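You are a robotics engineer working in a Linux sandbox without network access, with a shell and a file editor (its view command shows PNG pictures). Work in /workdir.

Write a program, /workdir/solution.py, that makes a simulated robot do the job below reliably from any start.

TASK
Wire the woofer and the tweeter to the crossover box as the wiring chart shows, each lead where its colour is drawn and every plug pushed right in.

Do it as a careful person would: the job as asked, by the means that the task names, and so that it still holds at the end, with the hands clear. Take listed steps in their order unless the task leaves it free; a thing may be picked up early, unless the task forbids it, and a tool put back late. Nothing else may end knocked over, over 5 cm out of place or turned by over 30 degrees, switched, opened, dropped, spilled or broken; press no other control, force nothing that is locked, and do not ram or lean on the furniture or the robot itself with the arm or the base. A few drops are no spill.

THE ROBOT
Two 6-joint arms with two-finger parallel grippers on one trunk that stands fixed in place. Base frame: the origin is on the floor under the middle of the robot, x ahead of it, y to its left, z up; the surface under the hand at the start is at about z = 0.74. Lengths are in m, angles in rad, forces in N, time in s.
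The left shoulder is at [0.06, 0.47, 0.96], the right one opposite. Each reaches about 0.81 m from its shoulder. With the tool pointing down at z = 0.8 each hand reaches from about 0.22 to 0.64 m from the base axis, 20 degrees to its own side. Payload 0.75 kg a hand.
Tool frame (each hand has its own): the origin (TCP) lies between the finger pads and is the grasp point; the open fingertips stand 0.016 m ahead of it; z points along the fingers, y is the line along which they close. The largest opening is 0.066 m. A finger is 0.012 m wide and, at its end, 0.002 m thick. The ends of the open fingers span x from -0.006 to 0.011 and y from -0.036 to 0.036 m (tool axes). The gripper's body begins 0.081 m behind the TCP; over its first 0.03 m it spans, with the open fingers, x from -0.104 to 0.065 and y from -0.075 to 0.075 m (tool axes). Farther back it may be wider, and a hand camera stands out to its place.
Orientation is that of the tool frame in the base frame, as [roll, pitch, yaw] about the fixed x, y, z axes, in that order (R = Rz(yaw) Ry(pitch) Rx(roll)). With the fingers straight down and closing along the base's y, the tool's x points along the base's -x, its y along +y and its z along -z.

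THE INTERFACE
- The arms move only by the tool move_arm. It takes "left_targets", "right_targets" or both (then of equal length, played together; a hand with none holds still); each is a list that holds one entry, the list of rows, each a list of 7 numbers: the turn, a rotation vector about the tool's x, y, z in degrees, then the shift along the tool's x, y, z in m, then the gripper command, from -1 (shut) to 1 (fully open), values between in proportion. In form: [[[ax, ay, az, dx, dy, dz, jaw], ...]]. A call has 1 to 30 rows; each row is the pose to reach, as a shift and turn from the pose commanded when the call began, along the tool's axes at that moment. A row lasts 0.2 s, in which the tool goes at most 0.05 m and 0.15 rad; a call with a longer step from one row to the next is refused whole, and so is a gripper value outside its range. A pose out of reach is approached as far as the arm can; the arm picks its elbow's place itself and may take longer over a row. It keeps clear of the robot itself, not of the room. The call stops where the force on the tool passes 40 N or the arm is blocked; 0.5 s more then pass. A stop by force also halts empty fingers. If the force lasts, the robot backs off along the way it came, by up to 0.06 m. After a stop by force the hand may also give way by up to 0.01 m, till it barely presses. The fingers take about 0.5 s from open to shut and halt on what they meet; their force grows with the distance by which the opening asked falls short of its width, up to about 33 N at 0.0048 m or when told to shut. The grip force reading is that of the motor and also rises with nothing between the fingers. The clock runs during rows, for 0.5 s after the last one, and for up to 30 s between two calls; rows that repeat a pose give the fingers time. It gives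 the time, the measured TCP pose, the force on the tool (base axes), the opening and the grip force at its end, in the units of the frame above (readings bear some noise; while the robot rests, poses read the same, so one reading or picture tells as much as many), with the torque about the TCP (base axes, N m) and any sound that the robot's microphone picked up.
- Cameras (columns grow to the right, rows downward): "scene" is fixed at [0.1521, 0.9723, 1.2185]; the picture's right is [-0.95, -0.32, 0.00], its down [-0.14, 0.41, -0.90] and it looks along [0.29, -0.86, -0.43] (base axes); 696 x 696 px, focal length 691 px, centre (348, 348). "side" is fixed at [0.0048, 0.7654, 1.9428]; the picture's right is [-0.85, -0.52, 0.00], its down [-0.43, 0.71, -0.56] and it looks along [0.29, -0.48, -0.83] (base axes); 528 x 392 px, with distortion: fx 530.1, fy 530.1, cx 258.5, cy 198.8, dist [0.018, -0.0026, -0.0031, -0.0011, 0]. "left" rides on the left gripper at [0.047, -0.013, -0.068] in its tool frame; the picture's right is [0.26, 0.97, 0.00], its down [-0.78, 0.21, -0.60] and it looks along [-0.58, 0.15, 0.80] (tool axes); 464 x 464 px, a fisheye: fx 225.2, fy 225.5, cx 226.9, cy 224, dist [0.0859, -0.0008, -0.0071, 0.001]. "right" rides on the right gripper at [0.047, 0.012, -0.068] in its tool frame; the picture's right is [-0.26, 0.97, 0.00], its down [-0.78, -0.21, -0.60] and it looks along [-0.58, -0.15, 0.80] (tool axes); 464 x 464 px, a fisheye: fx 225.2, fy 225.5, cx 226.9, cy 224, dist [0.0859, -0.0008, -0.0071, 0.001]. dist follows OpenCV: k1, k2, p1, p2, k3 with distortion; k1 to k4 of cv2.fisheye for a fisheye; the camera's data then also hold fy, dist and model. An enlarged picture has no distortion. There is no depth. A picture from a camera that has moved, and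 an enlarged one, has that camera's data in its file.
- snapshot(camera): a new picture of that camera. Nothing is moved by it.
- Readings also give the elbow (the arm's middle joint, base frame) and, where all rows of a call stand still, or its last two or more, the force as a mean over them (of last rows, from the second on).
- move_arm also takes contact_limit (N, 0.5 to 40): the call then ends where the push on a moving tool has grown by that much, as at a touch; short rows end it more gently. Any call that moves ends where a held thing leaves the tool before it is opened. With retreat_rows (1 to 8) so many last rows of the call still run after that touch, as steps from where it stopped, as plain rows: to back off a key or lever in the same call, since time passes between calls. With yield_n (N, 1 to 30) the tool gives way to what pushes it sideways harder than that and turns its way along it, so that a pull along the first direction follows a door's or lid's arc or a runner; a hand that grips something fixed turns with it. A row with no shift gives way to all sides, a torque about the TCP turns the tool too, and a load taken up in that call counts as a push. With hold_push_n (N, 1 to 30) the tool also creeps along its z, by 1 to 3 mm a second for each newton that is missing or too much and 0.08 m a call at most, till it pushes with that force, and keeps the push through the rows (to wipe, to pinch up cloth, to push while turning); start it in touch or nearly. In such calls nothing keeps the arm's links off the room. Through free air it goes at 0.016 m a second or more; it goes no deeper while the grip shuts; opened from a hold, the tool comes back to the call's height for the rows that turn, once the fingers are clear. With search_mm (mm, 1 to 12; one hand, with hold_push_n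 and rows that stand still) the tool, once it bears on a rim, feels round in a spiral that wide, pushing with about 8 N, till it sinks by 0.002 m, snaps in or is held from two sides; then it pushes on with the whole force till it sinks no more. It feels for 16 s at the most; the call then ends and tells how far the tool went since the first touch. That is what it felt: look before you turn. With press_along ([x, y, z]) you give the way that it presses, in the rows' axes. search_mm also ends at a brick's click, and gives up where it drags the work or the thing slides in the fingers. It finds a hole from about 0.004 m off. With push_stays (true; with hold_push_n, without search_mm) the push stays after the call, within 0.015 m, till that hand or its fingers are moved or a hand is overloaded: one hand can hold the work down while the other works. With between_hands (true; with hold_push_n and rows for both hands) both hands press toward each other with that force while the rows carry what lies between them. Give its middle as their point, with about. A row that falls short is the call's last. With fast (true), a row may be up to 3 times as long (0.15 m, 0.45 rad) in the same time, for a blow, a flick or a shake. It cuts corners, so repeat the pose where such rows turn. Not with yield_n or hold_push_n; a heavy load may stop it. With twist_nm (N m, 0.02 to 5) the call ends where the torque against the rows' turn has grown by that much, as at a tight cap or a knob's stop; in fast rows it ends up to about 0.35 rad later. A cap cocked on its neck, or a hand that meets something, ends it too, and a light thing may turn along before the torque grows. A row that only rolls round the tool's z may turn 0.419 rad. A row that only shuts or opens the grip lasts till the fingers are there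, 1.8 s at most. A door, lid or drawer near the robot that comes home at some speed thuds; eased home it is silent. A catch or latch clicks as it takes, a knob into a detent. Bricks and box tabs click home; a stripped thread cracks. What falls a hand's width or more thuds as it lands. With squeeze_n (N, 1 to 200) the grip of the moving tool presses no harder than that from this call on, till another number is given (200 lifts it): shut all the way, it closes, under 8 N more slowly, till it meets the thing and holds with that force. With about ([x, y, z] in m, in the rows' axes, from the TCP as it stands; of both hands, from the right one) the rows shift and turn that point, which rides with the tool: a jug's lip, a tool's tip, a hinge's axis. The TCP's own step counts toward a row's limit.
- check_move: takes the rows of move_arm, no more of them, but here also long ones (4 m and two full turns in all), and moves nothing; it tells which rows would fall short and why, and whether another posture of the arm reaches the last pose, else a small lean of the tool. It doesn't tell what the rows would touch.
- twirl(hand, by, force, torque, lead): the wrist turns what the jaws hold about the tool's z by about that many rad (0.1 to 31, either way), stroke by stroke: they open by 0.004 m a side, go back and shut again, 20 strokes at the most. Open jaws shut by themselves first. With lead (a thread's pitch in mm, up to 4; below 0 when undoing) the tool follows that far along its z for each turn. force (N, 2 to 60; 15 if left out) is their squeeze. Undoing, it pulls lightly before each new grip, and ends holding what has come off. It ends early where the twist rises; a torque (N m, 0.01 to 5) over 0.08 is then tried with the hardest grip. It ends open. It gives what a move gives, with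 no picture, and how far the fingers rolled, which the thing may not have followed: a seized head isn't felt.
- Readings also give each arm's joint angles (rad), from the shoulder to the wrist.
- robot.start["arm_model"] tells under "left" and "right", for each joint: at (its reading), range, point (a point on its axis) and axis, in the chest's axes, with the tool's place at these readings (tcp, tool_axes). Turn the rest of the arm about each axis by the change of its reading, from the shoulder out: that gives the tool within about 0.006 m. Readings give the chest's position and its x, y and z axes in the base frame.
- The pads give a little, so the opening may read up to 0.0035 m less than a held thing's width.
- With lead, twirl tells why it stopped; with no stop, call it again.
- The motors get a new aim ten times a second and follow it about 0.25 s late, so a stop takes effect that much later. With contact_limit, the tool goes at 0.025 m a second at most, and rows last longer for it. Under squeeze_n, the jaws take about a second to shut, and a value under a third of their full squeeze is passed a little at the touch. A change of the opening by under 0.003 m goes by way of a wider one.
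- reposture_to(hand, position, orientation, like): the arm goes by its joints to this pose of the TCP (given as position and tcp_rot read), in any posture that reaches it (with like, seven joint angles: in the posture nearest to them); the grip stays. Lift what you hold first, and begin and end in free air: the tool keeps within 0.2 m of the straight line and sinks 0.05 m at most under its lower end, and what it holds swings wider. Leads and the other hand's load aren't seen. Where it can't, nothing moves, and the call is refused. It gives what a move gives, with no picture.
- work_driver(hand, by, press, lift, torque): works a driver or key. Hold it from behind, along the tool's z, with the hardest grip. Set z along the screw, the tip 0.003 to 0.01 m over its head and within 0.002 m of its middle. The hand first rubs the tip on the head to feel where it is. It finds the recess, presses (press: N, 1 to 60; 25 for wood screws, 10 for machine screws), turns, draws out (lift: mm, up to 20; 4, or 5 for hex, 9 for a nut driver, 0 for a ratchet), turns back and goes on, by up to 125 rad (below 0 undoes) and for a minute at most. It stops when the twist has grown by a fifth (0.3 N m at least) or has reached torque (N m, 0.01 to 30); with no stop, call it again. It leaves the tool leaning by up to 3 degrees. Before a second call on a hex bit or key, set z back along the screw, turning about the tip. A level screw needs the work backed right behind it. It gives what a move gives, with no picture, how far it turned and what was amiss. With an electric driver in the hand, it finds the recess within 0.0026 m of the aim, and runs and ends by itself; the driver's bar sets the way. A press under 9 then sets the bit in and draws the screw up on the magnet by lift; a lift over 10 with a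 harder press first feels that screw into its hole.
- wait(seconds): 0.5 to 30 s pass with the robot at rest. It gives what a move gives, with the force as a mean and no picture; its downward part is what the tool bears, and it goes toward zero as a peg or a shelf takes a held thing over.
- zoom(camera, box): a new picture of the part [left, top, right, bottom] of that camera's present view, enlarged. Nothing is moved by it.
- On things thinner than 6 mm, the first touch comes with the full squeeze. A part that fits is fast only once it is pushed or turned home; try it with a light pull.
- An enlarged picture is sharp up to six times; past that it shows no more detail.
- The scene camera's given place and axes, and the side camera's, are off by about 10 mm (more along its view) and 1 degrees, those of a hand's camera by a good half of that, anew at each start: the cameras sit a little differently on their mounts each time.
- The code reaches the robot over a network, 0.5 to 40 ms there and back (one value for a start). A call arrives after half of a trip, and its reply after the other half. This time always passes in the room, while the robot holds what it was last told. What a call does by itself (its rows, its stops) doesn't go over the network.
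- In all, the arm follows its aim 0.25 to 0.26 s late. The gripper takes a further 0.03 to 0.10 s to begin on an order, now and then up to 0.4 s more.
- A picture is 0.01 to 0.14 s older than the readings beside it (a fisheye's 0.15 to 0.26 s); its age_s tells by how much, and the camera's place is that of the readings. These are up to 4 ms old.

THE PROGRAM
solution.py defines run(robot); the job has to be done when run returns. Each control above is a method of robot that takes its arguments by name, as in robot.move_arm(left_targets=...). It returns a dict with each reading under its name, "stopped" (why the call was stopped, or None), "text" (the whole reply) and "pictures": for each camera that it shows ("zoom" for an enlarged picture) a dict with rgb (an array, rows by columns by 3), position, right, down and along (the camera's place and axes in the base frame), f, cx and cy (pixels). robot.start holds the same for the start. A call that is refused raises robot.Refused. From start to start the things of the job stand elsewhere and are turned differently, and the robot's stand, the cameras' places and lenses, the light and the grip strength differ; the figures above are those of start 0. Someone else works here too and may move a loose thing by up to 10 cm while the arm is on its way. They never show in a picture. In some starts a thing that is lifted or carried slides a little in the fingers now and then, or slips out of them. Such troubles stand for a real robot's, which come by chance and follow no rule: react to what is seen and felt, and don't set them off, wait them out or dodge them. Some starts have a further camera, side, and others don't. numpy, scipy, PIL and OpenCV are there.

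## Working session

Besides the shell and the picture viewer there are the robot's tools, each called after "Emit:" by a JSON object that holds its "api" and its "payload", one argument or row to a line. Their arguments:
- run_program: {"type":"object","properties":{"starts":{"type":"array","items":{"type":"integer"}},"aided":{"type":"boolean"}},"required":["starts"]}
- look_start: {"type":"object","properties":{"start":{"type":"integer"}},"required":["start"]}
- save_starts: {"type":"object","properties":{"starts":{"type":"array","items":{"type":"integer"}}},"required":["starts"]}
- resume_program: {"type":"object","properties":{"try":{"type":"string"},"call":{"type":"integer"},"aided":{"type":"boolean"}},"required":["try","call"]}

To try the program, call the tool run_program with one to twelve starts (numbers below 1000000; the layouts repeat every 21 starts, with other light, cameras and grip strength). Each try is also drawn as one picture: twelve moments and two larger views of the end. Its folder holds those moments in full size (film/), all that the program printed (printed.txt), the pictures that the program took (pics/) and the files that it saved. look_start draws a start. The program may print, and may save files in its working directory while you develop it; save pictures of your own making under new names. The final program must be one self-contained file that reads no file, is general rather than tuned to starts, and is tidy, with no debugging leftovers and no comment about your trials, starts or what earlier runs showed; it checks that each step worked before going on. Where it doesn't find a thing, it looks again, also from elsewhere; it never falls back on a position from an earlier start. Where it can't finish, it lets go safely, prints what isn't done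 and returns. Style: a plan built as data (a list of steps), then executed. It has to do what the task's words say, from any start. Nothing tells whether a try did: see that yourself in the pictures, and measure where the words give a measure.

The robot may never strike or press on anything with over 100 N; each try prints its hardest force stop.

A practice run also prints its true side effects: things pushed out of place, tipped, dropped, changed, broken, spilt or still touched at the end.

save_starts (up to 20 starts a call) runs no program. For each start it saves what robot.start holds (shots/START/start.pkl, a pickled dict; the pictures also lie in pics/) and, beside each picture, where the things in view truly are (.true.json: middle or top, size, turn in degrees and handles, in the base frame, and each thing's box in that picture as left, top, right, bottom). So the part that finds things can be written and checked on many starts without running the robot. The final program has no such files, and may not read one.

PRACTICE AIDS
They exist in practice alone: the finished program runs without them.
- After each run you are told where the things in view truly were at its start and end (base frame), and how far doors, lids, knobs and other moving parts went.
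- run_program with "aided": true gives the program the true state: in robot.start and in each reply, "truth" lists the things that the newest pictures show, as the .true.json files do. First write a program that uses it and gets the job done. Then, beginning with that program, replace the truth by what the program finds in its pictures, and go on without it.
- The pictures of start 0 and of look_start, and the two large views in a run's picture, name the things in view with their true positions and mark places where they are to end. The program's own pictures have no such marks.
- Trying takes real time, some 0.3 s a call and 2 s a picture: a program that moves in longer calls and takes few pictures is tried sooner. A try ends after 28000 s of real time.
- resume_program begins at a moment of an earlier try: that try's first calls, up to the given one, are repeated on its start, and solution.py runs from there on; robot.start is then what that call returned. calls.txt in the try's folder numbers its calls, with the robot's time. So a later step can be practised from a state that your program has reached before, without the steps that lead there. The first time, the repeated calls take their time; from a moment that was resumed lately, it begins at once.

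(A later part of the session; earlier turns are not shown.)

```bash
cd /workdir/dev; cat c_bench.py b_arm.py
```

```text
# ---------------------------------------------------------------- the boxes


def upright(T):
    """The pose of a pair of sockets, set level and at its known height."""
    return level([*T[:2, 3], TABLE + SOCKET_HEIGHT], yaw_of(T))


class Sighting:
    """A pair of sockets as one arm saw it."""

    def __init__(self, arm, fit):
        self.arm, self.read, self.from_tool = arm, arm.read, inv(arm.tool) @ fit.pose
        self.distance = np.linalg.norm(self.from_tool[:3, 3])
        floor = np.diag(np.r_[[0.5 * MM] * 3, [0.15 * DEG] * 3] ** 2)
        self.weight = np.linalg.cholesky(np.linalg.inv(fit.covariance + floor)).T

    @property
    def pose(self):
        return self.arm.forward(self.read + self.arm.offsets)[0] @ self.from_tool


def group_sightings(sightings):
    """The sightings in groups of one pair each, from left to right. The nearest ones found the groups."""
    groups = []
    for sighting in sorted(sightings, key=lambda s: s.distance):
        gaps = [abs(group[0].pose[1, 3] - sighting.pose[1, 3]) for group in groups]
        if min(gaps, default=1) < 0.06:
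            groups[np.argmin(gaps)].append(sighting)
        elif min(gaps, default=1) > 0.08 and sighting.distance < 0.33 and len(groups) < 4:
            groups.append([sighting])
    return sorted(groups, key=lambda group: -group[0].pose[1, 3])


def calibrate(arms, sightings):
    """Sets the joints' offsets so that all sightings agree; gives the pairs from left to right."""
    groups = group_sightings(sightings)
    weights = np.array([s.weight for group in groups for s in group])

    def unpack(x):
        for arm, offsets in zip(arms, x[:12].reshape(2, 6)):
            arm.offsets = offsets
        return [level([px, py, TABLE + SOCKET_HEIGHT], yaw) for px, py, yaw in x[12:].reshape(-1, 3)]

    def misses(x):
        gaps = np.array([inv(pair) @ s.pose for pair, group in zip(unpack(x), groups) for s in group])
        gaps = np.c_[gaps[:, :3, 3], Rotation.from_matrix(gaps[:, :3, :3]).as_rotvec()]
        return np.r_[np.einsum("nij,nj->ni", weights, gaps).ravel(), x[:12] / 0.03]

    first = [arm.offsets for arm in arms] + [[*g[0].pose[:2, 3], yaw_of(g[0].pose)] for g in groups]
    return unpack(least_squares(misses, np.concatenate(first), x_scale=0.01, loss="soft_l1", f_scale=2, ftol=1e-3).x)


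# ---------------------------------------------------------------- holds and leads

CABLE_LENGTH = 0.33
AJAR = 25 * MM
SEATED = pose((-FRONT, 0, 0))
HAND_BODY = MM * np.array([[x, side * y, -81] for x, y in ((-104, 25), (-20, 75), (20, 75), (65, 25)) for side in (1, -1)])


@dataclass
class Hold:
    """How the plug for a socket is taken and held."""
    cost: float
    arm: Arm
    index: int
    taken: np.ndarray  # its pose in the tool frame as meant; plug is that as last seen
    lean: float = 0.0  # its roll in the socket
    skew: float = 0.0  # how far the shutting fingers turn it on the table
    opening: float = AJAR

    def __post_init__(self):
        self.plug = self.taken

    def tool_at(self, plug):
        return plug @ pose(turn=(0, 0, self.skew)) @ inv(self.taken)


def easiest(holds):
    return min(holds, key=lambda hold: hold.cost)


def plug_in_hand(pitch, back=2 * MM):
    """A plug's pose in the frame of a tool that takes it from the table at this pitch, so far behind its middle."""
    pad = np.array([3.4 * MM, 0, 16 * MM - (5.6 * MM - 5.2 * MM * np.sin(pitch)) / np.cos(pitch)])
    return pose(pad) @ inv(hand_pose((-back, 0, 0), pitch=pitch))


def squared_up(plug):
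    """A plug's pose in the tool frame once the shut fingers have set it straight."""
    return pose(plug[:3, 3] * [1, 0, 1]) @ inv(hand_pose((0, 0, 0), pitch=np.arctan2(plug[2, 0], -plug[0, 0])))


def lying(T):
    """The pose of a plug, set flat on the table."""
    return level([*T[:2, 3], TABLE + HALF_WIDTH], yaw_of(T))


def hand_points(tool, opening):
    """Points all over the fingers and the body of a hand."""
    fingers = finger_solids(tool, opening)
    between_corners = [(share * solid[:, None] + (1 - share) * solid[None]).reshape(-1, 3)
                       for solid in fingers[:2] for share in (0.15, 0.3, 0.45)]
    return np.concatenate([*between_corners, *fingers[2:], apply(tool, HAND_BODY)])


def room_by_plugs(points, plugs):
    """The least distance from these points to the barrels of these plugs."""
    gaps = [1.0]
    for plug in plugs:
        x, y, z = apply(inv(plug), points).T
        gaps.append(np.linalg.norm([x - np.clip(x, -0.016, 0.011), y, z], axis=0).min() - HALF_WIDTH)
    return min(gaps)


def lead_line(first, second):
    """Where a lead with its plugs at these poses will lie, seen from above."""
    t = np.linspace(0, 1, 60)[:, None]
    weights = np.c_[(1 - t) ** 3, 3 * t * (1 - t) ** 2, 3 * t ** 2 * (1 - t), t ** 3]
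    for bulge in np.arange(0.035, 0.3, 0.005):
        knots = [apply(T, (-back, 0, 0)) for T, back in ((first, 0.025), (first, bulge), (second, bulge), (second, 0.025))]
        cable = weights @ knots
        if np.linalg.norm(np.diff(cable, axis=0), axis=1).sum() > CABLE_LENGTH - 0.01:
            break
    plugs = [apply(T, np.outer(span(25 * MM, 5 * MM), (1, 0, 0))) for T in (first, second)]
    return np.concatenate([cable, *plugs])[:, :2]


def wiring_order(chart, lies, goals):
    """The sockets in the order in which the leads get least in the way of the plugs still to be taken."""
    ends = {colour: [index for index in range(8) if chart[index] == colour] for colour in COLOURS}

    @cache
    def hindrance(index, colour, placed):
        line = lead_line(*(goals[end] if end in placed else lies[end] for end in ends[colour]))
        nearest = np.linalg.norm(line - lies[index][:2, 3], axis=1).min()
        return len(placed) * np.exp(-(nearest / 0.035) ** 2) if placed else 0.5 * np.exp(-(nearest / 0.015) ** 2)

    @cache
    def best(done):
        choices = []
        for rank, index in enumerate(sorted(set(range(8)) - done)):
            cost = 0.02 * rank + sum(hindrance(index, colour, done & frozenset(ends[colour]))
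                                     for colour in COLOURS if colour != chart[index])
            for twin in set(ends[chart[index]]) - done - {index}:
                uncrossed = (goals[index][1, 3] - lies[twin][1, 3]) * np.sign(twin - index)
                cost += 3 * max(0, apart(goals[index], lies[twin]) - 0.22) + 1.5 * np.clip(1 - uncrossed / 0.06, 0, 1.5)
            later, order = best(done | {index})
            choices.append((cost + later, [index] + order))
        return min(choices, default=(0, []))

    return best(frozenset())[1]


# ---------------------------------------------------------------- an arm

JOINTS = [0, 1, 3, 4, 5, 6]
FRICTION = np.array([2.5, 16, 6.5, 2, 3, 2]) * 1e-3
FRICTION_TORQUES = np.array([0.5, 1.8, 2.1, 0.25, 1.4, 0.1])
STIFFNESS = np.array([170, 265, 300, 70, 150, 30])
FULL_OPENING = 66 * MM
WRIST = 0.2
HAND_DOWN = np.diag([-1.0, 1, -1, 1])


def hand_pose(position, yaw=0.0, pitch=0.0, lean=0.0):
    """The fingers down, then pitched ahead, leant about the heading, and turned to it."""
    return level(position, yaw) @ pose(turn=(lean, 0, 0)) @ pose(turn=(0, -pitch, 0)) @ HAND_DOWN


def shifted(T, by):
    return pose(by) @ T


def drawn_up(tool, height):
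    """The tool, drawn back along its fingers till it is that much higher."""
    return tool @ pose((0, 0, height / tool[2, 2]))


def jaw_for(opening):
    return float(min(1, 2 * opening / FULL_OPENING - 1))


def between(start, goal, pace, turn_pace):
    """Even steps from start (left out) to goal."""
    shift, turn = goal[:3, 3] - start[:3, 3], turn_of(inv(start) @ goal)
    count = max(1, int(np.ceil(max(np.linalg.norm(shift) / pace, np.linalg.norm(turn) / turn_pace))))
    return [shifted(start @ pose(turn=turn * k / count), shift * k / count) for k in range(1, count + 1)]


class Arm:
    """An arm with its camera. Poses are the tool's true ones, as far as the joints' offsets are known."""

    def __init__(self, robot, side):
        self.robot, self.side = robot, side
        self.outward = 1 if side == "left" else -1
        model, chest = robot.start["arm_model"][side], np.array(robot.start["chest position"])
        self.zero = np.array(model["at"])[JOINTS]
        self.limits = np.array(model["range"])[JOINTS]
        self.points = np.array(model["point"])[JOINTS] + chest
        self.axes = unit(np.array(model["axis"])[JOINTS])
        self.tool_zero = pose(model["tcp"] + chest, Rotation.from_matrix(np.transpose(model["tool_axes"])).as_rotvec())
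        turn = Rotation.from_euler("xyz", [-36.6, 0, 90 - 14.8 * self.outward], degrees=True)
        self.mount = pose(MM * np.array([47.4, -12.5 * self.outward, -67.5]), turn.as_rotvec())
        self.lens = View(robot.start["pictures"][side], np.eye(4))
        self.offsets = np.zeros(6)
        self.sag = np.zeros(6)
        self.friction = FRICTION.copy()
        self.heading = np.zeros(6)
        self.jaw = 1.0
        self.take(robot.start)
        self.command = self.read_pose

    def forward(self, angles):
        """The tool's pose at these joint angles, and its Jacobian."""
        T, axes, points = np.eye(4), [], []
        for axis, point, angle in zip(self.axes, self.points, angles - self.zero):
            axes.append(T[:3, :3] @ axis)
            points.append(apply(T, point))
            link = pose(turn=axis * angle)
            link[:3, 3] = point - link[:3, :3] @ point
            T = T @ link
        T = T @ self.tool_zero
        return T, np.r_[np.cross(axes, T[:3, 3] - points).T, np.transpose(axes)]

    def inverse(self, goal, angles):
        """The joint angles for a pose, sought from the given ones."""
        for _ in range(30):
            T, slope = self.forward(angles)
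            miss = np.r_[goal[:3, 3] - T[:3, 3], turn_of(goal @ inv(T))]
            if np.abs(miss).max() < 1e-5:
                break
            step = np.linalg.solve(slope.T @ slope + 1e-5 * np.eye(6), slope.T @ miss)
            angles = angles + step / max(1, np.abs(step).max() / 0.4)
        return angles

    def take(self, reply):
        self.reply = reply
        turn = Rotation.from_euler("xyz", reply[self.side + "_tcp_rot"])
        self.read_pose = pose(reply[self.side + "_position"], turn.as_rotvec())
        self.read = self.inverse(self.read_pose, np.array(reply[self.side + "_joint angles"])[JOINTS])
        self.opening = reply[self.side + "_grip_width"]

    @property
    def tool(self):
        return self.forward(self.read + self.offsets)[0]

    @property
    def force(self):
        return np.array(self.reply.get(self.side + "_mean force", self.reply[self.side + "_wrist_force"]))

    @property
    def tug(self):
        """How hard something pulls at the tool, beyond what the joints' friction can show."""
        slope = self.forward(self.read)[1].T / FRICTION_TORQUES[:, None]
        shares = slope @ np.r_[self.force, self.reply[self.side + "_torque"]]
        return np.linalg.norm(np.linalg.pinv(slope[:, :3]) @ (shares - np.clip(shares, -1, 1)))

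    def send(self, commands, rest=0):
        """Plays commanded poses, then rests for so many rows."""
        path = [self.command]
        for command in commands:
            path += between(path[-1], command, 0.045, 0.135)
        path = path[1:] + path[-1:] * rest
        for first in range(0, len(path), 30):
            steps = [inv(self.command) @ T for T in path[first:first + 30]]
            rows = [[*(turn_of(T) / DEG).tolist(), *T[:3, 3].tolist(), self.jaw] for T in steps]
            self.take(self.robot.move_arm(**{self.side + "_targets": [rows]}))
            self.command = self.command @ steps[-1]
            note("send", side=self.side, command=self.command, read=self.read, reply=self.reply, n=len(rows))  #DEV
            if self.reply["stopped"]:
                self.command, self.heading = self.read_pose, np.zeros(6)
                raise Trouble(f"the {self.side} arm {self.reply['stopped']}")
            if "out of reach" in self.reply["text"]:
                self.command = self.forward(self.read + self.sag + self.heading * self.friction)[0]
                raise Trouble(f"the {self.side} arm fell short")

    def orders(self, goals, pace):
        """The commands that lead through the goals, each joint led by as much as friction holds it back."""
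        angles, at, commands = self.read + self.offsets, self.tool, []
        for goal in goals:
            for T in between(at, goal, pace, max(3 * pace, 0.03)):
                before, angles = angles, self.inverse(T, angles)
                self.heading = np.where(np.abs(angles - before) > 4e-4, np.sign(angles - before), self.heading)
                led = angles - self.offsets + self.sag + self.heading * self.friction
                commands.append(self.forward(np.clip(led, *(self.limits + (0.03, -0.03)).T))[0])
            at = goal
        return commands

    def go(self, *goals, opening=None, pace=0.03, rest=2, gain=1.0, free=True):
        """Moves along straight lines through the goals, and learns that share of how far the joints lag."""
        if opening is not None:
            self.jaw = jaw_for(opening)
        heading, read = self.heading, self.read
        self.send(self.orders(goals, pace), rest)
        if free and abs(self.force[2]) > 13:
            what = "bears on something" if self.force[2] > 0 else "is held down"
            self.relax(self.sag)
            raise Trouble(f"the {self.side} hand {what}")
        lag = self.inverse(self.command, self.read) - self.read
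        short = (lag - self.sag) * self.heading - self.friction
        if np.abs(self.read - read).max() < 0.03:
            learnt = self.friction + (heading * self.heading < 0) * short * [0.1, 0.4, 0.2, 0.1, 0.1, 0.1]
            self.friction = np.clip(learnt, FRICTION / 2, FRICTION * 1.6)
        self.sag = self.sag + gain * (lag - self.heading * self.friction - self.sag)
        note("go", side=self.side, goal=goals[-1], tool=self.tool, heading=self.heading, lag=lag, friction=self.friction, want=self.inverse(goals[-1], self.read + self.offsets) - self.offsets, read=self.read, sag=self.sag)  #DEV

    def give_way(self, load):
        """Eases the joints' lead by as much as takes this load off the tool."""
        self.sag = self.sag + self.forward(self.read)[1][:3].T @ load / STIFFNESS

    def relax(self, sag):
        """Stops pressing: the arm stays where it is, with the sag that it had in free air."""
        self.sag, self.heading = sag, np.zeros(6)
        self.send([self.forward(self.read + sag)[0]], 1)

    def posture(self, goal):
        """The joint angles for a pose, with the elbow up and the wrist bent down."""
        way = apply(goal, (0, 0, -WRIST)) - self.points[1]
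        waist = -self.outward * np.arctan2(way[1], way[0])
        roll = waist + self.outward * np.arctan2(-goal[0, 1], goal[1, 1])
        angles = self.inverse(goal, np.array([waist, 0.3, 1.5, 0, 1.1, roll]))
        return (angles + np.pi) % (2 * np.pi) - np.pi

    def strain(self, goal):
        """0 for a pose that the arm takes with ease, over 1 for one that it should not try."""
        stretch = (np.linalg.norm(apply(goal, (0, 0, -WRIST)) - self.points[1]) - 0.55) / 0.045
        if stretch > 1.3:
            return (2 * stretch) ** 2
        angles = self.posture(goal) - self.offsets
        room = np.minimum(angles - self.limits[:, 0], self.limits[:, 1] - angles).min()
        return max(0, stretch, (0.5 - angles[4]) / 0.35, (0.3 - room) / 0.25, (0.13 - room) / 0.05) ** 2

    def route(self, goal, height):
        """The poses that lead up to that height and across to above the goal, turning the way that the joints can."""
        start = self.tool
        first, last = (shifted(T, (0, 0, max(0, height - T[2, 3]))) for T in (start, goal))
        goals = [first]
        if np.linalg.norm(turn_of(inv(start) @ goal)) > 0.6:
            for share in (0.25, 0.5, 0.75):
                goals.append(self.forward((self.read + self.offsets) * (1 - share) + self.posture(last) * share)[0])
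                goals[-1][:3, 3] = first[:3, 3] * (1 - share) + last[:3, 3] * share
        return goals + [last]

    def travel(self, goal, height, opening=None, rest=2):
        """Goes up to that height, across, and down to the goal."""
        goals = self.route(goal, height)
        if apart(self.tool, goals[-1]) > 0.1 and goal[2, 3] < height - 0.02:
            self.go(*goals, opening=opening, rest=1)
            goals = []
        self.go(*goals, goal, opening=opening, rest=rest)

    def grip(self, opening):
        self.jaw = jaw_for(opening)
        self.send([self.command], 2)

    def look(self, at=None, size=0.0):
        """A new view from the hand's camera, enlarged to size about a point if one is given."""
        place = self.tool @ self.mount
        if at is None:
            picture = self.robot.snapshot(camera=self.side)["pictures"][self.side]
        else:
            half = np.clip(self.lens.focal[0] * size / 2 / np.linalg.norm(at - place[:3, 3]), 40, 150)
            middle = np.clip(self.lens.pixels(apply(inv(place), at)), half, len(self.lens.rgb) - half)
            box = np.r_[middle - half, middle + half].round().astype(int).tolist()
            picture = self.robot.zoom(camera=self.side, box=box)["pictures"]["zoom"]
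        view = View(picture, place)
        view.hidden += hull_mask(view, finger_solids(self.tool, self.opening), 1)
        note("look", side=self.side, view=view, tool=self.tool, read=self.read, opening=self.opening, mount=self.mount, offsets=self.offsets)  #DEV
        return view
```

```bash
cd /workdir/dev; sed -n 280,416p d_job.py
```

```text
    def seek_pair(self, view, own, reach):
        """The pose in a view of the pair with this number, within reach of where it was; None if it does not show."""
        pair, near, view = self.pairs[own], reach < 0.01, copy(view)
        plugs = self.plugged_solids()
        if self.hold:
            in_hand = [apply(self.hold.arm.tool @ self.hold.plug, solid) for solid in PLUG_SOLIDS]
            view.hidden = view.hidden + hull_mask(view, in_hand, 2)
        if near:
            view.hidden = view.hidden + hull_mask(view, plugs, 2)
        steps = span(reach, 1.5 * MM if near else 2.5 * MM)
        moves = grid(steps, steps, span(2 * MM * near, 2 * MM), span(0 if near else min(8 * reach, 0.4), 5 * DEG))
        poses = np.array([pair @ level(move[:3], move[3]) for move in moves])
        scores = pair_scores(view, poses)
        if reach > 0.1 and own in CROSSOVER:
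            scores += 0.5 * pair_scores(view, poses @ inv(pair) @ self.pairs[3 - own])
        guess = poses[np.argmax(scores)]
        if not near:
            view.hidden = view.hidden + hull_mask(view, [apply(guess @ inv(pair), solid) for solid in plugs])
        fit = fit_pair(view, guess, [5 * MM, 5 * MM, 2 * MM, 0.5 * DEG, 0.5 * DEG, 2 * DEG])
        note("fit", what="pair", fits=[(fit.pose, fit.points, fit.good, fit.seen)], change=np.r_[(inv(pair) @ fit.pose)[:3, 3], turn_of(inv(pair) @ fit.pose)], share=fit.share, cov=fit.covariance, score=scores.max(), pose=fit.pose, index=own)  #DEV
        plain = fit.share > 0.6 and fit.good.sum() >= (22 if fit.share >= 0.85 else 45)
        as_known = fit.share > 0.4 and fit.good.sum() >= 22 and scores.max() > 0.35 and apart(pair, fit.pose) < 2 * MM
        within = np.abs(apply(inv(pair), fit.pose[:3, 3])).max() < reach + 4 * MM
        return fit.pose if (plain and within) or as_known else None

    def sight_pair(self, arm, index):
        """Finds the pair with this socket again, from farther off if need be, and goes with it if it has moved."""
        own = index // 2
        stand = inv(upright(self.pairs[own])) @ arm.tool
        for back, reach, size in ((0, 8 * MM, 0.125), (0.015, 20 * MM, 0.18), (0.1, 0.11, 0.36), (0.01, 8 * MM, 0.14)):
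            pair = self.pairs[own]
            if back:
                arm.travel(shifted(upright(pair) @ stand, (-back, 0, min(back, 0.04))), CLEAR)
            view = arm.look(apply(pair, (-0.008, 0, -0.008)), size)
            found = self.seek_pair(view, own, reach)
            if found is not None:
                if own in CROSSOVER:
                    self.pairs[3 - own] = upright(found) @ inv(upright(pair)) @ self.pairs[3 - own]
                self.pairs[own] = found
                if reach < 0.1:
                    return view
        raise Trouble(f"the socket {NAMES[index]} is not in sight")

    def measure_gap(self, view, index):
        """Notes how much of the pin still shows at a socket, or that no plug is in it. Its lead may pull it askew."""
        view.hidden += hull_mask(view, [apply(self.socket(index), ring(0, 12.5))])
        seated, depths = self.socket(index) @ SEATED, np.arange(-14, 2) * MM
        fit = track_plug(view, self.chart[index], seated, grid(depths, [0], [0]), [(0, 0, 0)],
                         [10 * MM, 0.4 * MM, 0.4 * MM, 10 * DEG, 1.5 * DEG, 1.5 * DEG], pin=False)
        if fit.share < 0.85:
            askew = track_plug(view, self.chart[index], seated, grid(depths, span(3 * MM, MM), [0]),
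                               grid([0], [0], span(8 * DEG, 4 * DEG)),
                               [10 * MM, 2 * MM, 0.4 * MM, 10 * DEG, 1.5 * DEG, 5 * DEG], pin=False)
            fit = askew if askew.share > fit.share + 0.08 else fit
        note("fit", what="gap", fits=[(fit.pose, fit.points, fit.good, fit.seen)], change=fit.change, share=fit.share, index=index)  #DEV
        if fit.share > 0.55:
            self.gaps[index] = max(0, -fit.change[0])
        elif fit.share < 0.3 or self.sticks_out(index):
            self.gaps.pop(index, None)

    def inspect(self, *indices):
        """Looks at sockets of one pair from above."""
        hold = easiest(self.socket_holds(indices[0]))
        spot = self.socket(indices[0]) @ pose(turn=(hold.lean, 0, 0)) @ SEATED @ inv(hold.plug)
        aside = np.mean([self.socket(index)[:3, 3] for index in indices], 0) - self.socket(indices[0])[:3, 3]
        self.use(hold.arm).travel(shifted(spot, aside + (-0.006, 0, 0.07)), CLEAR, FULL_OPENING)
        view = self.sight_pair(hold.arm, indices[0])
        for index in indices:
            self.measure_gap(view, index)

    # ------------------------------------------------------------ taking a plug

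    def look_down(self, taker, plug, aside):
        """Looks at the table about a plug from above and so far to its side, with the hand that is to take it if it can."""
        facing = level(plug[:3, 3], np.clip(yaw_of(plug), -0.7, 0.7))
        spots = [(arm, facing @ hand_pose((-0.08 * pitch, aside, 0.115), pitch=pitch), pitch)
                 for arm in self.arms for pitch in np.array([16, 26, 37]) * DEG]
        arm, spot, _ = min(spots, key=lambda s: s[0].strain(s[1]) + 0.7 * (s[0] is not taker) + s[2] ** 2)
        note("down", strain=arm.strain(spot), aside=aside, plug=plug)  #DEV
        if arm.strain(spot) < 4:
            self.use(arm).travel(spot, CLEAR, FULL_OPENING)
            self.note_plugs(arm.look(plug[:3, 3], 0.26), [colour for colour in COLOURS if self.open_sockets(colour)])

    def come_over(self, index):
        """Brings a hand over the plug for a socket, and gives the plug's pose as seen from there."""
        colour, holds = self.chart[index], self.socket_holds(index)
        for _ in range(4):
            plug = self.plug_for(index)
            taker = self.best_hold(plug, holds).arm
            self.loose = {c: [(min(score, LIKELY), T) for score, T in found if apart(T, plug) > 0.05]
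                          for c, found in self.loose.items()}
            for aside in (0, 0.07, -0.07):
                self.look_down(taker, plug, aside)
                if len(self.ends(colour)) == 2:
                    break
            if all(apart(T, plug) > 0.03 for _, T in self.loose[colour]):
                self.missed.append(plug)
            elif len(self.loose[colour]) == len(self.open_sockets(colour)) and apart(self.plug_for(index), plug) < 0.03:
                return self.plug_for(index)
        raise Trouble(f"the {colour} plug could not be made out")

    def follow_plug(self, arm, colour, plug, reach):
        """The pose of a plug on the table, and its view from close by. It may lie tilted, turned or under another lead."""
        view = arm.look(plug[:3, 3], 0.075 + 2 * reach)
        near = (grid(span(reach, MM), span(reach, MM), [0]), grid([0], [0], span(9 * DEG, 3 * DEG)),
                [reach, reach, 1.2 * MM, 3 * DEG, 1.5 * DEG, 6 * DEG])
        fit = track_plug(view, colour, plug, *near)
        if fit.share < 0.75:
            wide = track_plug(view, colour, lying(plug), grid(span(12 * MM, 1.5 * MM), span(12 * MM, 1.5 * MM), [0, 4 * MM]),
                              grid([0], span(14 * DEG, 7 * DEG), span(30 * DEG, 5 * DEG)),
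                              [12 * MM, 12 * MM, 3 * MM, 3 * DEG, 10 * DEG, 20 * DEG])
            fit = wide if wide.share > fit.share + 0.08 else fit
        if fit.share < 0.62:
            between_leads = copy(view)
            between_leads.hidden = view.hidden + cv2.dilate(other_leads(view, colour), np.ones((7, 7), np.uint8))
            covered = track_plug(between_leads, colour, plug, *near)
            fit = covered if covered.share > 0.65 and covered.good.sum() >= 9 else fit
        note("fit", what="follow", fits=[(fit.pose, fit.points, fit.good, fit.seen)], share=fit.share, change=fit.change, pose=fit.pose, colour=colour)  #DEV
        if fit.share < 0.5:
            raise Trouble(f"the {colour} plug is not where it lay")
        return fit.pose, view

    def way_back(self, view, plug, index):
        """The shift that gets a plug out from under other leads, short of pulling on a plugged one that it would drag."""
        length = np.clip(plug[0, 3] - self.socket(index)[0, 3] + 0.21, 0, 0.048)
        along = span(36 * MM, MM)
        pixels, ahead = view.project(apply(plug, grid(along, [0], [4 * MM]))), along > 8 * MM
        for colour in {self.chart[other] for other in self.gaps} - {self.chart[index]}:
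            slack = CABLE_LENGTH - sum(apart(plug, end @ pose((-0.025, 0, 0))) for end in self.ends(colour))
            shows = np.nan_to_num(sample(view.tint(colour) * (view.hidden < 0.5), pixels))
            if slack > 0 and shows[~ahead].max() >= max(0.5, shows[ahead].max()):
                length = min(length, max(0, slack - 0.03) / 1.6)
        return -length * (plug[:3, 0] if plug[0, 0] > 0.5 else np.eye(3)[0])

    def grasp(self, plug, hold):
        """Takes a plug off the table. The fingers come down shut, so that no other lead gets between them."""
```

```bash
cd /workdir/dev; cat a_vision.py
```

```text
from collections import Counter, namedtuple
from copy import copy
from dataclasses import dataclass, replace
from functools import cache

import cv2
import numpy as np
from scipy.optimize import least_squares
from scipy.spatial.transform import Rotation

MM = 0.001
DEG = np.pi / 180
TABLE = 0.74


class Trouble(Exception):
    """A step did not work; the text says what was seen or felt."""


# ---------------------------------------------------------------- poses


def pose(shift=(0, 0, 0), turn=(0, 0, 0)):
    """A 4x4 pose from a shift and a rotation vector."""
    T = np.eye(4)
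    T[:3, :3] = cv2.Rodrigues(np.array(turn, float))[0]
    T[:3, 3] = shift
    return T


def inv(T):
    return np.linalg.inv(T)


def apply(T, points):
    return np.asarray(points) @ T[:3, :3].T + T[:3, 3]


def turn_of(T):
    return Rotation.from_matrix(T[:3, :3]).as_rotvec()


def yaw_of(T):
    return np.arctan2(T[1, 0], T[0, 0])


def level(position, yaw):
    return pose(position, (0, 0, yaw))


def apart(first, second):
    return np.linalg.norm(first[:3, 3] - second[:3, 3])


def unit(v):
    return v / (np.linalg.norm(v, axis=-1, keepdims=True) + 1e-12)


def grid(*axes):
    return np.stack(np.meshgrid(*axes, indexing="ij"), -1).reshape(-1, len(axes))


def span(reach, step):
    n = int(round(reach / step))
    return np.arange(-n, n + 1) * step


# ---------------------------------------------------------------- pictures


class View:
    """One picture, its lens, and the camera's pose in the room."""

    def __init__(self, picture, place):
        rgb = picture["rgb"].astype(np.float32)
        lit = rgb[rgb[..., 1] >= np.percentile(rgb[..., 1], 55)] + 1
        self.rgb = rgb / np.median(lit / lit[:, 1:2], 0)
        self.place, self.maps = place, {}
        self.focal = np.array([picture["f"], picture.get("fy", picture["f"])])
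        self.centre = np.array([picture["cx"], picture["cy"]])
        self.fisheye = picture["dist"] if picture.get("model") == "fisheye" else None
        self.hidden = np.zeros(self.rgb.shape[:2], np.float32)
        if self.fisheye is not None:
            rows, columns = np.indices(self.hidden.shape)
            self.hidden[np.hypot(columns - self.centre[0], rows - self.centre[1]) > 1.19 * self.focal[0]] = 1

    def pixels(self, points):
        """Pixels of points given in the camera's frame."""
        if self.fisheye is None:
            return points[..., :2] / np.maximum(points[..., 2:], 1e-4) * self.focal + self.centre
        radius = np.hypot(points[..., 0], points[..., 1]) + 1e-12
        angle = np.arctan2(radius, points[..., 2])
        bent = angle * np.polyval([*self.fisheye[::-1], 1], np.minimum(angle, 1.3) ** 2)
        return points[..., :2] * (bent / radius)[..., None] * self.focal + self.centre

    def project(self, points):
        return self.pixels(apply(inv(self.place), points))

    def ray(self, pixel):
        """The unit direction, in the room, in which a pixel looks."""
        flat = (np.asarray(pixel, float) - self.centre) / self.focal
        if self.fisheye is not None:
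            bent = angle = np.linalg.norm(flat) + 1e-9
            for _ in range(8):
                angle = bent / np.polyval([*self.fisheye[::-1], 1], angle ** 2)
            flat = flat * np.tan(min(angle, 1.5)) / bent
        return self.place[:3, :3] @ unit(np.r_[flat, 1])

    def channel(self, weights):
        if weights not in self.maps:
            self.maps[weights] = cv2.GaussianBlur(self.rgb @ np.array(weights, np.float32), (0, 0), 0.9)
        return self.maps[weights]

    def tint(self, colour):
        if colour not in self.maps:
            self.maps[colour] = tint(self.rgb, colour)
        return self.maps[colour]


def sample(image, pixels):
    """Image values at an array of pixels; NaN outside the picture."""
    flat = (pixels - 0.5).astype(np.float32).reshape(-1, 2)
    rows = np.resize(flat, (len(flat) // 1024 + 1, 1024, 2))
    values = cv2.remap(image, rows, None, cv2.INTER_LINEAR, borderValue=(np.nan,) * 4)
    return values.reshape(-1, *image.shape[2:])[:len(flat)].reshape(pixels.shape[:-1] + image.shape[2:])


def hull_mask(view, solids, margin=0):
    """The pixels covered by convex solids, each given by its corners in the room."""
    mask = np.zeros(view.rgb.shape[:2], np.uint8)
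    for corners in solids:
        between = (corners[:, None] + corners[None]).reshape(-1, 3) / 2
        pixels = np.clip(view.project(between) - 0.5, -3000, 3000)
        cv2.fillConvexPoly(mask, cv2.convexHull(np.round(pixels).astype(np.int32)), 1)
    return cv2.dilate(mask, np.ones((2 * margin + 1,) * 2, np.uint8)).astype(np.float32)


def find_edges(image, pixels, normals, reach, contrast):
    """Along each normal, the place of the steepest rise within reach, and whether there is one."""
    steps = np.arange(-reach - 1, reach + 1.01, 0.5)
    profile = sample(image, pixels[:, None] + steps[None, :, None] * normals[:, None])
    rise = np.nan_to_num(profile[:, 2:] - profile[:, :-2])
    favour = 1 - 0.4 * (steps[2:-2] / reach) ** 2
    best = np.argmax(rise[:, 1:-1] * favour, axis=1) + 1
    before, peak, after = (rise[np.arange(len(rise)), best + k] for k in (-1, 0, 1))
    nudge = np.clip(0.5 * (before - after) / np.minimum(before - 2 * peak + after, -1e-6), -1, 1)
    found = (peak > contrast) & (peak >= 0.97 * np.maximum(before, after))
    return pixels + (steps[best + 1] + 0.5 * nudge)[:, None] * normals, found


class Fit:
    """A model's pose, refined until its outline lies on the picture's edges.

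    outline(T) yields (points, pixel normals, image) for the model at pose T; the image rises
    across the edge along the normals. The pose is start @ pose(x), with spread as the prior on x.
    """

    def __init__(self, view, outline, start, spread, reaches, first=None, contrast=3.0):
        spread = np.array(spread, float)
        x = np.zeros(6) if first is None else np.array(first, float)
        to_camera = inv(view.place) @ start
        for reach in reaches:
            T = start @ pose(x[:3], x[3:])
            parts = []
            for points, normals, image in outline(T):
                pixels = view.project(apply(T, points))
                seen = sample(view.hidden, pixels) < 0.5
                edges, found = find_edges(image, pixels, normals, reach, contrast)
                parts.append((points, normals, edges, seen, found & seen))
            points, normals, edges, seen, found = (np.concatenate(p) for p in zip(*parts))

            def misses(x):
                return np.sum((view.pixels(apply(to_camera @ pose(x[:3], x[3:]), points)) - edges) * normals, 1)

            for _ in range(4):
                miss = misses(x)
                slope = np.stack([(misses(x + step) - miss) / 1e-6 for step in np.eye(6) * 1e-6], 1)
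                weight = found / (1 + (miss / (0.3 * reach)) ** 2) ** 2 / max(0.3 * reach, 0.8) ** 2
                knowledge = slope.T @ (slope * weight[:, None]) + np.diag(spread ** -2)
                x = x - np.linalg.solve(knowledge, slope.T @ (weight * miss) + x / spread ** 2)
        self.pose = start @ pose(x[:3], x[3:])
        self.change = x
        self.points, self.seen = points, seen
        self.good = found & (np.abs(misses(x)) < 0.45 * reaches[-1])
        self.share = self.good.sum() / max(seen.sum(), 1)
        self.covariance = np.linalg.inv(knowledge)


def flat_normals(view, T, points, tangents, outward):
    """Pixel normals of model edges, pointing the way that outward does."""
    at = view.project(apply(T, points))
    along = view.project(apply(T, points + 1e-4 * tangents)) - at
    normals = unit(np.c_[along[:, 1], -along[:, 0]])
    away = view.project(apply(T, points + 1e-4 * outward)) - at
    return normals * np.sign(np.sum(normals * away, 1))[:, None]


# ---------------------------------------------------------------- the fingers

# One finger in the tool frame, y counted outward from its pad: three straight edges of its
# outline with the side on which they are free, and two convex solids that cover it.
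FINGER_EDGES = MM * np.array([[[8.64, 0, 16.04], [-1.1, 0, 16.04]],
                              [[-1.1, 0, 16.04], [-17.37, 4.38, -30.7]],
                              [[13.15, 11.24, -5.7], [8.64, 2.15, 16.04]]])
FINGER_FREE = np.array([[0, -1, 0], [0, -1, 0], [0, 1, 1]])
FINGER_SOLIDS = [MM * np.array([[8.64, 0, 16], [-1.1, 0, 16], [8.64, 2.2, 16], [-1.1, 2.2, 16], [-25.5, 6.6, -54],
                                [-25.5, 24, -54], [19.5, 4.8, -36], [19.5, 23, -36]]),
                 MM * np.array([[x, y, z] for x, z in ((19, -33), (26, -38), (29, -45), (29, -53), (24, -64), (14, -80),
                                                       (-22, -80), (-25, -52))
                                for y in (0.1 * (16 - z), 23.5)])]


def both_fingers(points, opening):
    right = points + [0, opening / 2, 0]
    return [right, right * [1, -1, 1]]


def finger_solids(tool, opening):
    return [apply(tool, s) for solid in FINGER_SOLIDS for s in both_fingers(solid, opening)]


def calibrate_mount(picture, nominal, opening):
    """The camera's true pose in the tool frame, from where the fingers show; None if they don't."""
    view = View(picture, np.eye(4))
    image = view.channel((0.34, 0.33, 0.33))
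    ends = np.concatenate(both_fingers(FINGER_EDGES, opening))
    share = np.linspace(0.12, 0.88, 14)[None, :, None]
    on_tool = (ends[:, :1] * (1 - share) + ends[:, 1:] * share).reshape(-1, 3)
    points = apply(inv(nominal), on_tool)
    tangents = np.repeat(unit(ends[:, 1] - ends[:, 0]), 14, 0) @ nominal[:3, :3]
    outward = np.repeat(np.r_[FINGER_FREE, FINGER_FREE * [1, -1, 1]], 14, 0) @ nominal[:3, :3]

    def outline(T):
        return [(points, flat_normals(view, T, points, tangents, outward), image)]

    shifts = grid(span(12 * MM, MM), span(12 * MM, MM), span(21 * MM, 1.5 * MM))
    pixels = view.pixels(points[None] + shifts[:, None])
    step = outline(np.eye(4))[0][1] * view.focal[0] / 110
    score = np.nansum(np.clip(sample(image, pixels + step) - sample(image, pixels - step), -50, 50), 1)
    fit = Fit(view, outline, np.eye(4), [6 * MM] * 3 + [0.5 * DEG] * 3, (6, 3, 2, 1.5),
              first=np.r_[shifts[np.argmax(score)], 0, 0, 0])
    return nominal @ inv(fit.pose) if fit.share > 0.7 else None


# ---------------------------------------------------------------- a pair of sockets

# The pair's frame lies on the panel midway between its sockets: x into the box, y left, z up.
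SOCKET_HEIGHT = 0.039
SOCKET_SIDE = 26 * MM
DISC = 11 * MM


def pair_marks():
    """Points and outward normals on the two discs and on the + and - printed under them."""
    points, outward = [], []
    for side in (1, -1):
        for angle in np.linspace(0, 2 * np.pi, 48, endpoint=False):
            outward.append(np.array([0, np.cos(angle), np.sin(angle)]))
            points.append([0, side * SOCKET_SIDE, 0] + DISC * outward[-1])
        middle = np.array([0, side * SOCKET_SIDE, -24 * MM])
        y, z = np.eye(3)[1:]
        for along, across in ((y, z), (z, y))[:2 if side > 0 else 1]:
            for s in (1, -1):
                for t in (-4.8, -3, 3, 4.8):
                    points.append(middle + MM * (t * along + 1.3 * s * across))
                    outward.append(s * across)
                for t in (-0.3, 0.3):
                    points.append(middle + MM * (6 * s * along + t * across))
                    outward.append(s * along)
    return np.array(points), np.array(outward)


MARKS, MARKS_OUT = pair_marks()
ON_RED_DISC = np.arange(len(MARKS)) < 48


def pair_scores(view, poses, gap=1.3 * MM):
    """How well each pose lays the pair's marks on dark-to-light edges, from 0 to 1."""
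    rgb, scores = cv2.GaussianBlur(view.rgb, (0, 0), 0.7) + 8, []
    for in_camera in np.array_split(inv(view.place) @ poses, len(poses) // 2000 + 1):
        inner, on_edge, outer = (view.pixels((MARKS + out * MARKS_OUT) @ in_camera[:, :3, :3].transpose(0, 2, 1)
                                             + in_camera[:, None, :3, 3]) for out in (-gap, 0, gap))
        inner, outer, seen = sample(rgb, inner), sample(rgb, outer), sample(view.hidden, on_edge) < 0.5
        edge = np.clip(np.log(outer[..., 1] / inner[..., 1]) / 0.45, -1, 1)
        red = np.log(inner[..., 0] / inner[..., 1] * outer[..., 1] / outer[..., 0]) > 0.35
        edge = np.where(red == ON_RED_DISC, edge, np.minimum(edge, 0))
        scores.append(np.nansum(edge * seen, 1) / np.maximum(seen.sum(1), 0.4 * len(MARKS)))
    return np.concatenate(scores)


def fit_pair(view, guess, spread, first=None):
    image = view.channel((0, 1, 0))
    tangents = np.cross(MARKS_OUT, [1, 0, 0])
    scale = view.focal[0] / np.linalg.norm(guess[:3, 3] - view.place[:3, 3])

    def outline(T):
        return [(MARKS, flat_normals(view, T, MARKS, tangents, MARKS_OUT), image)]

    reaches = [max(r * MM * scale, 1.5) for r in (2.5, 1.5, 0.8, 0.4, 0.3)]
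    return Fit(view, outline, guess, spread, reaches, first)


def find_pairs(view):
    """Every pair of sockets that the picture shows, as fits."""
    rgb = cv2.GaussianBlur(view.rgb, (0, 0), 0.7) + 8
    red = (rgb[..., 0] > 1.9 * rgb[..., 1]) & (rgb[..., 0] > 1.7 * rgb[..., 2]) & (view.hidden < 0.5)
    eye, fits = view.place[:3, 3], []
    for contour in cv2.findContours(red.astype(np.uint8), cv2.RETR_EXTERNAL, cv2.CHAIN_APPROX_NONE)[0]:
        if cv2.contourArea(contour) < 25:
            continue
        middle, sizes, _ = cv2.minAreaRect(contour)
        ray = view.ray(np.add(middle, 0.5))
        width = np.linalg.norm(view.ray(np.add(middle, [0.5 + max(sizes) / 2, 0.5])) - ray) * 2
        if min(sizes) < 0.3 * max(sizes) or ray[0] < 0.2:
            continue
        poses = []
        for distance in 2 * DISC / width * np.exp(span(0.3, 0.04)):
            spot = eye + distance * ray
            if abs(spot[2] - TABLE - SOCKET_HEIGHT) < 0.02 + 0.1 * distance:
                poses += [level(spot, yaw) @ pose(turn=(roll, 0, 0)) @ pose((0, -SOCKET_SIDE, 0))
                          for yaw in span(30 * DEG, 7.5 * DEG) for roll in span(6 * DEG, 2 * DEG)]
        if not poses:
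            continue
        scores = pair_scores(view, np.array(poses))
        if scores.max() > 0.4:
            fit = fit_pair(view, poses[np.argmax(scores)], [0.03] * 3 + [6 * DEG, 6 * DEG, 15 * DEG])
            if fit.good.sum() > 0.55 * len(MARKS):
                fits.append(fit)
    return fits


# ---------------------------------------------------------------- a plug

# The plug's frame lies in the middle of its barrel: x along the pin, z up.
PIN = 18 * MM
FRONT = 15 * MM
TIP = np.array([FRONT + PIN, 0, 0])
HALF_WIDTH = 6 * MM
GOLD = (-0.5, -0.5, 1)
# Channel weights in which each colour is darker than the table.
COLOURS = {"red": (-1, 0.5, 0.5), "black": (0.34, 0.33, 0.33), "yellow": GOLD, "blue": (0.8, 0.2, -1)}


def ring(x, radius, squareness=2.0):
    angle = np.linspace(0, 2 * np.pi, 24, endpoint=False)
    c, s = np.cos(angle), np.sin(angle)
    r = radius / (np.abs(c) ** squareness + np.abs(s) ** squareness) ** (1 / squareness)
    return MM * np.c_[np.full(24, x), r * c, r * s]


PLUG_SOLIDS = [np.r_[ring(15, 5.3, 4), ring(14.3, 6, 4), ring(-14.3, 6, 4), ring(-15, 5.3, 4)],
               np.r_[ring(-15, 3.8), ring(-25, 2.7)],
               np.r_[ring(15, 1.7), ring(31.5, 1.7), ring(33, 1.0)]]
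CABLE_END = np.r_[ring(-21, 2.2), ring(-27, 3.5)]


def plug_outline(view, colour, pin=True, roll=15 * DEG):
    """The outline function of a plug: the rim of the union of its sleeve, pin and barrel, which is rolled that far."""
    images = [view.channel(COLOURS[colour])] * 2 + [view.channel(GOLD)] * pin
    solids = [apply(pose(turn=(roll, 0, 0)), solid) for solid in [*PLUG_SOLIDS, CABLE_END]]

    def outline(T):
        corners = [view.project(apply(T, solid)).astype(np.float32) for solid in solids]
        rims = [cv2.convexHull(c, returnPoints=False)[:, 0] for c in corners]
        parts = []
        for k, (solid, image) in enumerate(zip(solids, images)):
            loop = np.r_[rims[k], rims[k][0]]
            way = np.r_[0, np.cumsum(np.linalg.norm(np.diff(corners[k][loop], axis=0), axis=1))]
            marks = np.linspace(0, way[-1], (90, 36, 44)[k], endpoint=False) + 1e-3
            side = np.searchsorted(way, marks) - 1
            share = ((marks - way[side]) / np.diff(way)[side])[:, None]
            points = solid[loop[side]] * (1 - share) + solid[loop[side + 1]] * share
            along = corners[k][loop[side + 1]] - corners[k][loop[side]]
            normals = unit(np.c_[along[:, 1], -along[:, 0]])
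            pixels = view.project(apply(T, points))
            free = np.array([all(cv2.pointPolygonTest(corners[j][rims[j]], tuple(p), True) < -1.5
                                 for j in range(len(corners)) if j != k) for p in pixels])
            parts.append((points[free], normals[free], image))
        return parts

    return outline


def fit_plug(view, colour, guess, spread, first=None, pin=True):
    """The best fit of a plug, whose squarish barrel may be rolled any way."""
    scale = view.focal[0] / np.linalg.norm(guess[:3, 3] - view.place[:3, 3])
    reaches, fits = [max(r * MM * scale, 1.5) for r in (2, 1.3, 0.8, 0.6, 0.5)], []
    for roll in np.array([0, 15, -15, 30, -30, 45]) * DEG:
        fits.append(Fit(view, plug_outline(view, colour, pin, roll), guess, spread, reaches, first, contrast=1.5))
        if fits[-1].share > 0.88:
            break
    return max(fits, key=lambda fit: fit.share)


def track_plug(view, colour, guess, shifts, turns, spread, pin=True):
    """A fit of a plug that lies near the guess, begun at the best of so many shifts and turns in its own frame."""
    scale = view.focal[0] / np.linalg.norm(guess[:3, 3] - view.place[:3, 3])
    outline, best = plug_outline(view, colour, pin), (-np.inf, None)
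    for turn in turns:
        T, score = guess @ pose(turn=turn), 0
        for points, normals, image in outline(T):
            pixels = view.project(apply(T, points)[None] + (shifts @ guess[:3, :3].T)[:, None])
            step = normals * max(0.7 * MM * scale, 1.0)
            rise = np.nan_to_num(sample(image, pixels + step) - sample(image, pixels - step))
            score += np.sum(np.tanh(rise / 15) * (sample(view.hidden, pixels) < 0.5), 1)
        if score.max() > best[0]:
            best = score.max(), np.r_[shifts[np.argmax(score)], turn]
    return fit_plug(view, colour, guess, spread, best[1], pin)


def tint(rgb, colour):
    """How much each pixel looks like a colour, from 0 to 1. For black only differences count: 1 is much darker."""
    r, g, b = np.moveaxis(np.nan_to_num(rgb, nan=200) + 8, -1, 0)
    if colour == "black":
        top = np.maximum(np.maximum(r, g), b)
        coloured = np.clip(4 - 6 * np.minimum(np.minimum(r, g), b) / top, 0, 1)
        return ((1 - coloured) * np.log(260 / top) / 0.5).astype(np.float32)
    if colour == "red":
        value = np.minimum(0.74 - np.maximum(g, b) / r, b / g - 0.65)
    elif colour == "yellow":
        value = np.minimum(0.8 - b / g, g / r - 0.66)
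    else:
        value = 0.78 - r / b
    return np.clip(0.5 + 5 * value, 0, 1).astype(np.float32)


def other_leads(view, colour):
    """The pixels of a close view that show a lead of another colour, or a shadow as dark as the black one."""
    leads = np.any([view.tint(other) > (1.8 if other == "black" else 0.7) for other in COLOURS if other != colour], 0)
    thick = cv2.getStructuringElement(cv2.MORPH_ELLIPSE, (13, 13))
    return cv2.morphologyEx((leads & (view.hidden < 0.5)).astype(np.float32), cv2.MORPH_OPEN, thick)


def covered_share(view, colour, plug):
    """Along how much of a plug's barrel another lead lies on it."""
    top = apply(plug, grid(span(12 * MM, MM), span(4 * MM, MM), [HALF_WIDTH])).reshape(25, -1, 3)
    return np.mean(np.any(sample(other_leads(view, colour), view.project(top)) > 0.5, 1))


def best_plug_pose(view, colour, poses, shifts):
    """The score, up to about 1, and the pose at which a plug's outline best parts its colour from the rest."""
    scale = view.focal[0] / np.linalg.norm(poses[0][:3, 3] - view.place[:3, 3])
    body, gold = view.tint(colour), view.tint("yellow")
    outline, best = plug_outline(view, colour), (-1, None)
    fan = np.c_[grid(np.arange(0, 12, 3), span(6, 1.5)), np.zeros(36)].reshape(4, 9, 3) * MM
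    for T in poses:
        score = 0
        for (points, normals, _), image, gap in zip(outline(T), (body, body, gold), (2.0, 1.8, 1.5)):
            pixels = view.project(apply(T, points)[None] + shifts[:, None])
            step = normals * max(gap * MM * scale, 1.0)
            drop = np.clip(np.nan_to_num(sample(image, pixels - step) - sample(image, pixels + step)), -1, 1)
            score += np.sum(drop * (sample(view.hidden, pixels) < 0.5), 1) / 130
        T = pose(shifts[np.argmax(score)]) @ T
        behind, ahead = (np.nan_to_num(sample(body, view.project(apply(T, fan + [x, 0, 0])))).max(1).mean()
                         for x in (-41 * MM, 41 * MM))
        score = score.max() + 0.15 * np.clip(behind - ahead, -1, 1)
        if score > best[0]:
            best = score, T
    return best


def find_bars(image, step):
    """The (index, direction) of the barrel-sized bars that stand out in a map of the table."""
    for operation, size in ((cv2.MORPH_OPEN, 3), (cv2.MORPH_CLOSE, 5), (cv2.MORPH_OPEN, 7)):
        image = cv2.morphologyEx(image, operation, cv2.getStructuringElement(cv2.MORPH_ELLIPSE, (size, size)))
    cells = grid(span(21 * MM, step), span(21 * MM, step))
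    yaws, responses = np.arange(0, 180, 15) * DEG, []
    for yaw in yaws:
        along, across = (cells @ level((0, 0, 0), yaw)[:2, :2]).T
        bars = [(np.abs(along) < 14 * MM) & (np.abs(across - side) < half)
                for side, half in ((0, 5 * MM), (14 * MM, 2.5 * MM), (-14 * MM, 2.5 * MM))]
        core, left, right = (cv2.filter2D(image, -1, (bar / bar.sum()).reshape(2 * [int(len(cells) ** 0.5)])) for bar in bars)
        responses.append(core - np.maximum(left, right))
    best = np.max(responses, 0)
    best, bars = best * (best >= cv2.dilate(best, np.ones((9, 9), np.uint8))), []
    while best.max() > 0.3 and len(bars) < 8:
        row, column = np.unravel_index(np.argmax(best), best.shape)
        bars.append(((row, column), yaws[np.argmax([r[row, column] for r in responses])]))
        cv2.circle(best, (int(column), int(row)), int(16 * MM / step), 0, -1)
    return bars


def find_plugs(view, colours, on_bench):
    """The plugs that lie where on_bench(points) allows, as (colour, score, fit)."""
    step, height, eye = 1.5 * MM, TABLE + HALF_WIDTH, view.place[:3, 3]
    reach = span(1.5 * (eye[2] - height), step)
    spots = np.c_[grid(reach, reach) + eye[:2], np.full(len(reach) ** 2, height)].reshape(len(reach), -1, 3)
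    pixels = view.project(spots)
    usable = (sample(view.hidden, pixels) < 0.5) & on_bench(spots.reshape(-1, 3)).reshape(len(reach), -1)
    if not usable.any():
        return []
    crop = np.ix_(*(np.flatnonzero(usable.any(axis)) for axis in (1, 0)))
    spots, from_above, found = spots[crop], sample(view.rgb, pixels[crop]), []
    slides = grid(span(24 * MM, 2 * MM), span(7.5 * MM, 1.5 * MM), [0])
    for colour in colours:
        for cell, direction in find_bars(tint(from_above, colour) * usable[crop], step):
            yaws = direction + np.r_[span(22.5, 7.5), 180 + span(22.5, 7.5)] * DEG
            shifts = apply(level((0, 0, 0), direction), slides)
            score, guess = best_plug_pose(view, colour, [level(spots[cell], yaw) for yaw in yaws], shifts)
            if score > 0.45:
                spread = [5 * MM, 5 * MM, 1.5 * MM, 3 * DEG, 2 * DEG, 10 * DEG]
                fit = fit_plug(view, colour, guess, spread)
                found.append((colour, 0.6 * score + 0.4 * fit.share, fit))
    return found


# ---------------------------------------------------------------- the chart


def read_chart(view, crossover):
    """The colour drawn at each socket from left to right, or None.

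    A level line across the chart just under its sockets meets eight strokes, two of each colour.
    """
    across, up = span(0.24, MM)[::-1], np.arange(0.03, 0.35, MM)
    spots = apply(crossover, np.insert(grid(up, across)[:, ::-1], 0, 0.25, axis=1))
    pixels = view.project(spots).reshape(len(up), len(across), 2)
    rgb, clear = sample(view.rgb, pixels), sample(view.hidden, pixels) < 0.5
    tints = {colour: tint(rgb, colour) for colour in COLOURS}
    tints["black"] = 0.85 * cv2.morphologyEx(tints["black"], cv2.MORPH_TOPHAT, np.ones((15, 15), np.uint8))
    strokes = {colour: (image > 0.5) & clear for colour, image in tints.items()}
    chromatic = np.any([mask for colour, mask in strokes.items() if colour != "black"], 0)
    strokes["black"] &= cv2.dilate(chromatic.astype(np.uint8), np.ones((5, 7), np.uint8)) == 0
    votes = Counter()
    for row in range(len(up)):
        met = []
        for colour, mask in strokes.items():
            ends = np.flatnonzero(np.diff(np.r_[0, mask[row], 0])).reshape(-1, 2)
            met += [(first, colour) for first, last in ends if 2 <= last - first <= 12]
        order = tuple(colour for _, colour in sorted(met))
        if sorted(order) == sorted(2 * list(COLOURS)):
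            votes[order] += 1
    ranked = votes.most_common(2) + [(None, 0)] * 2
    return ranked[0][0] if ranked[0][1] >= max(4, 3 * ranked[1][1]) else None
```

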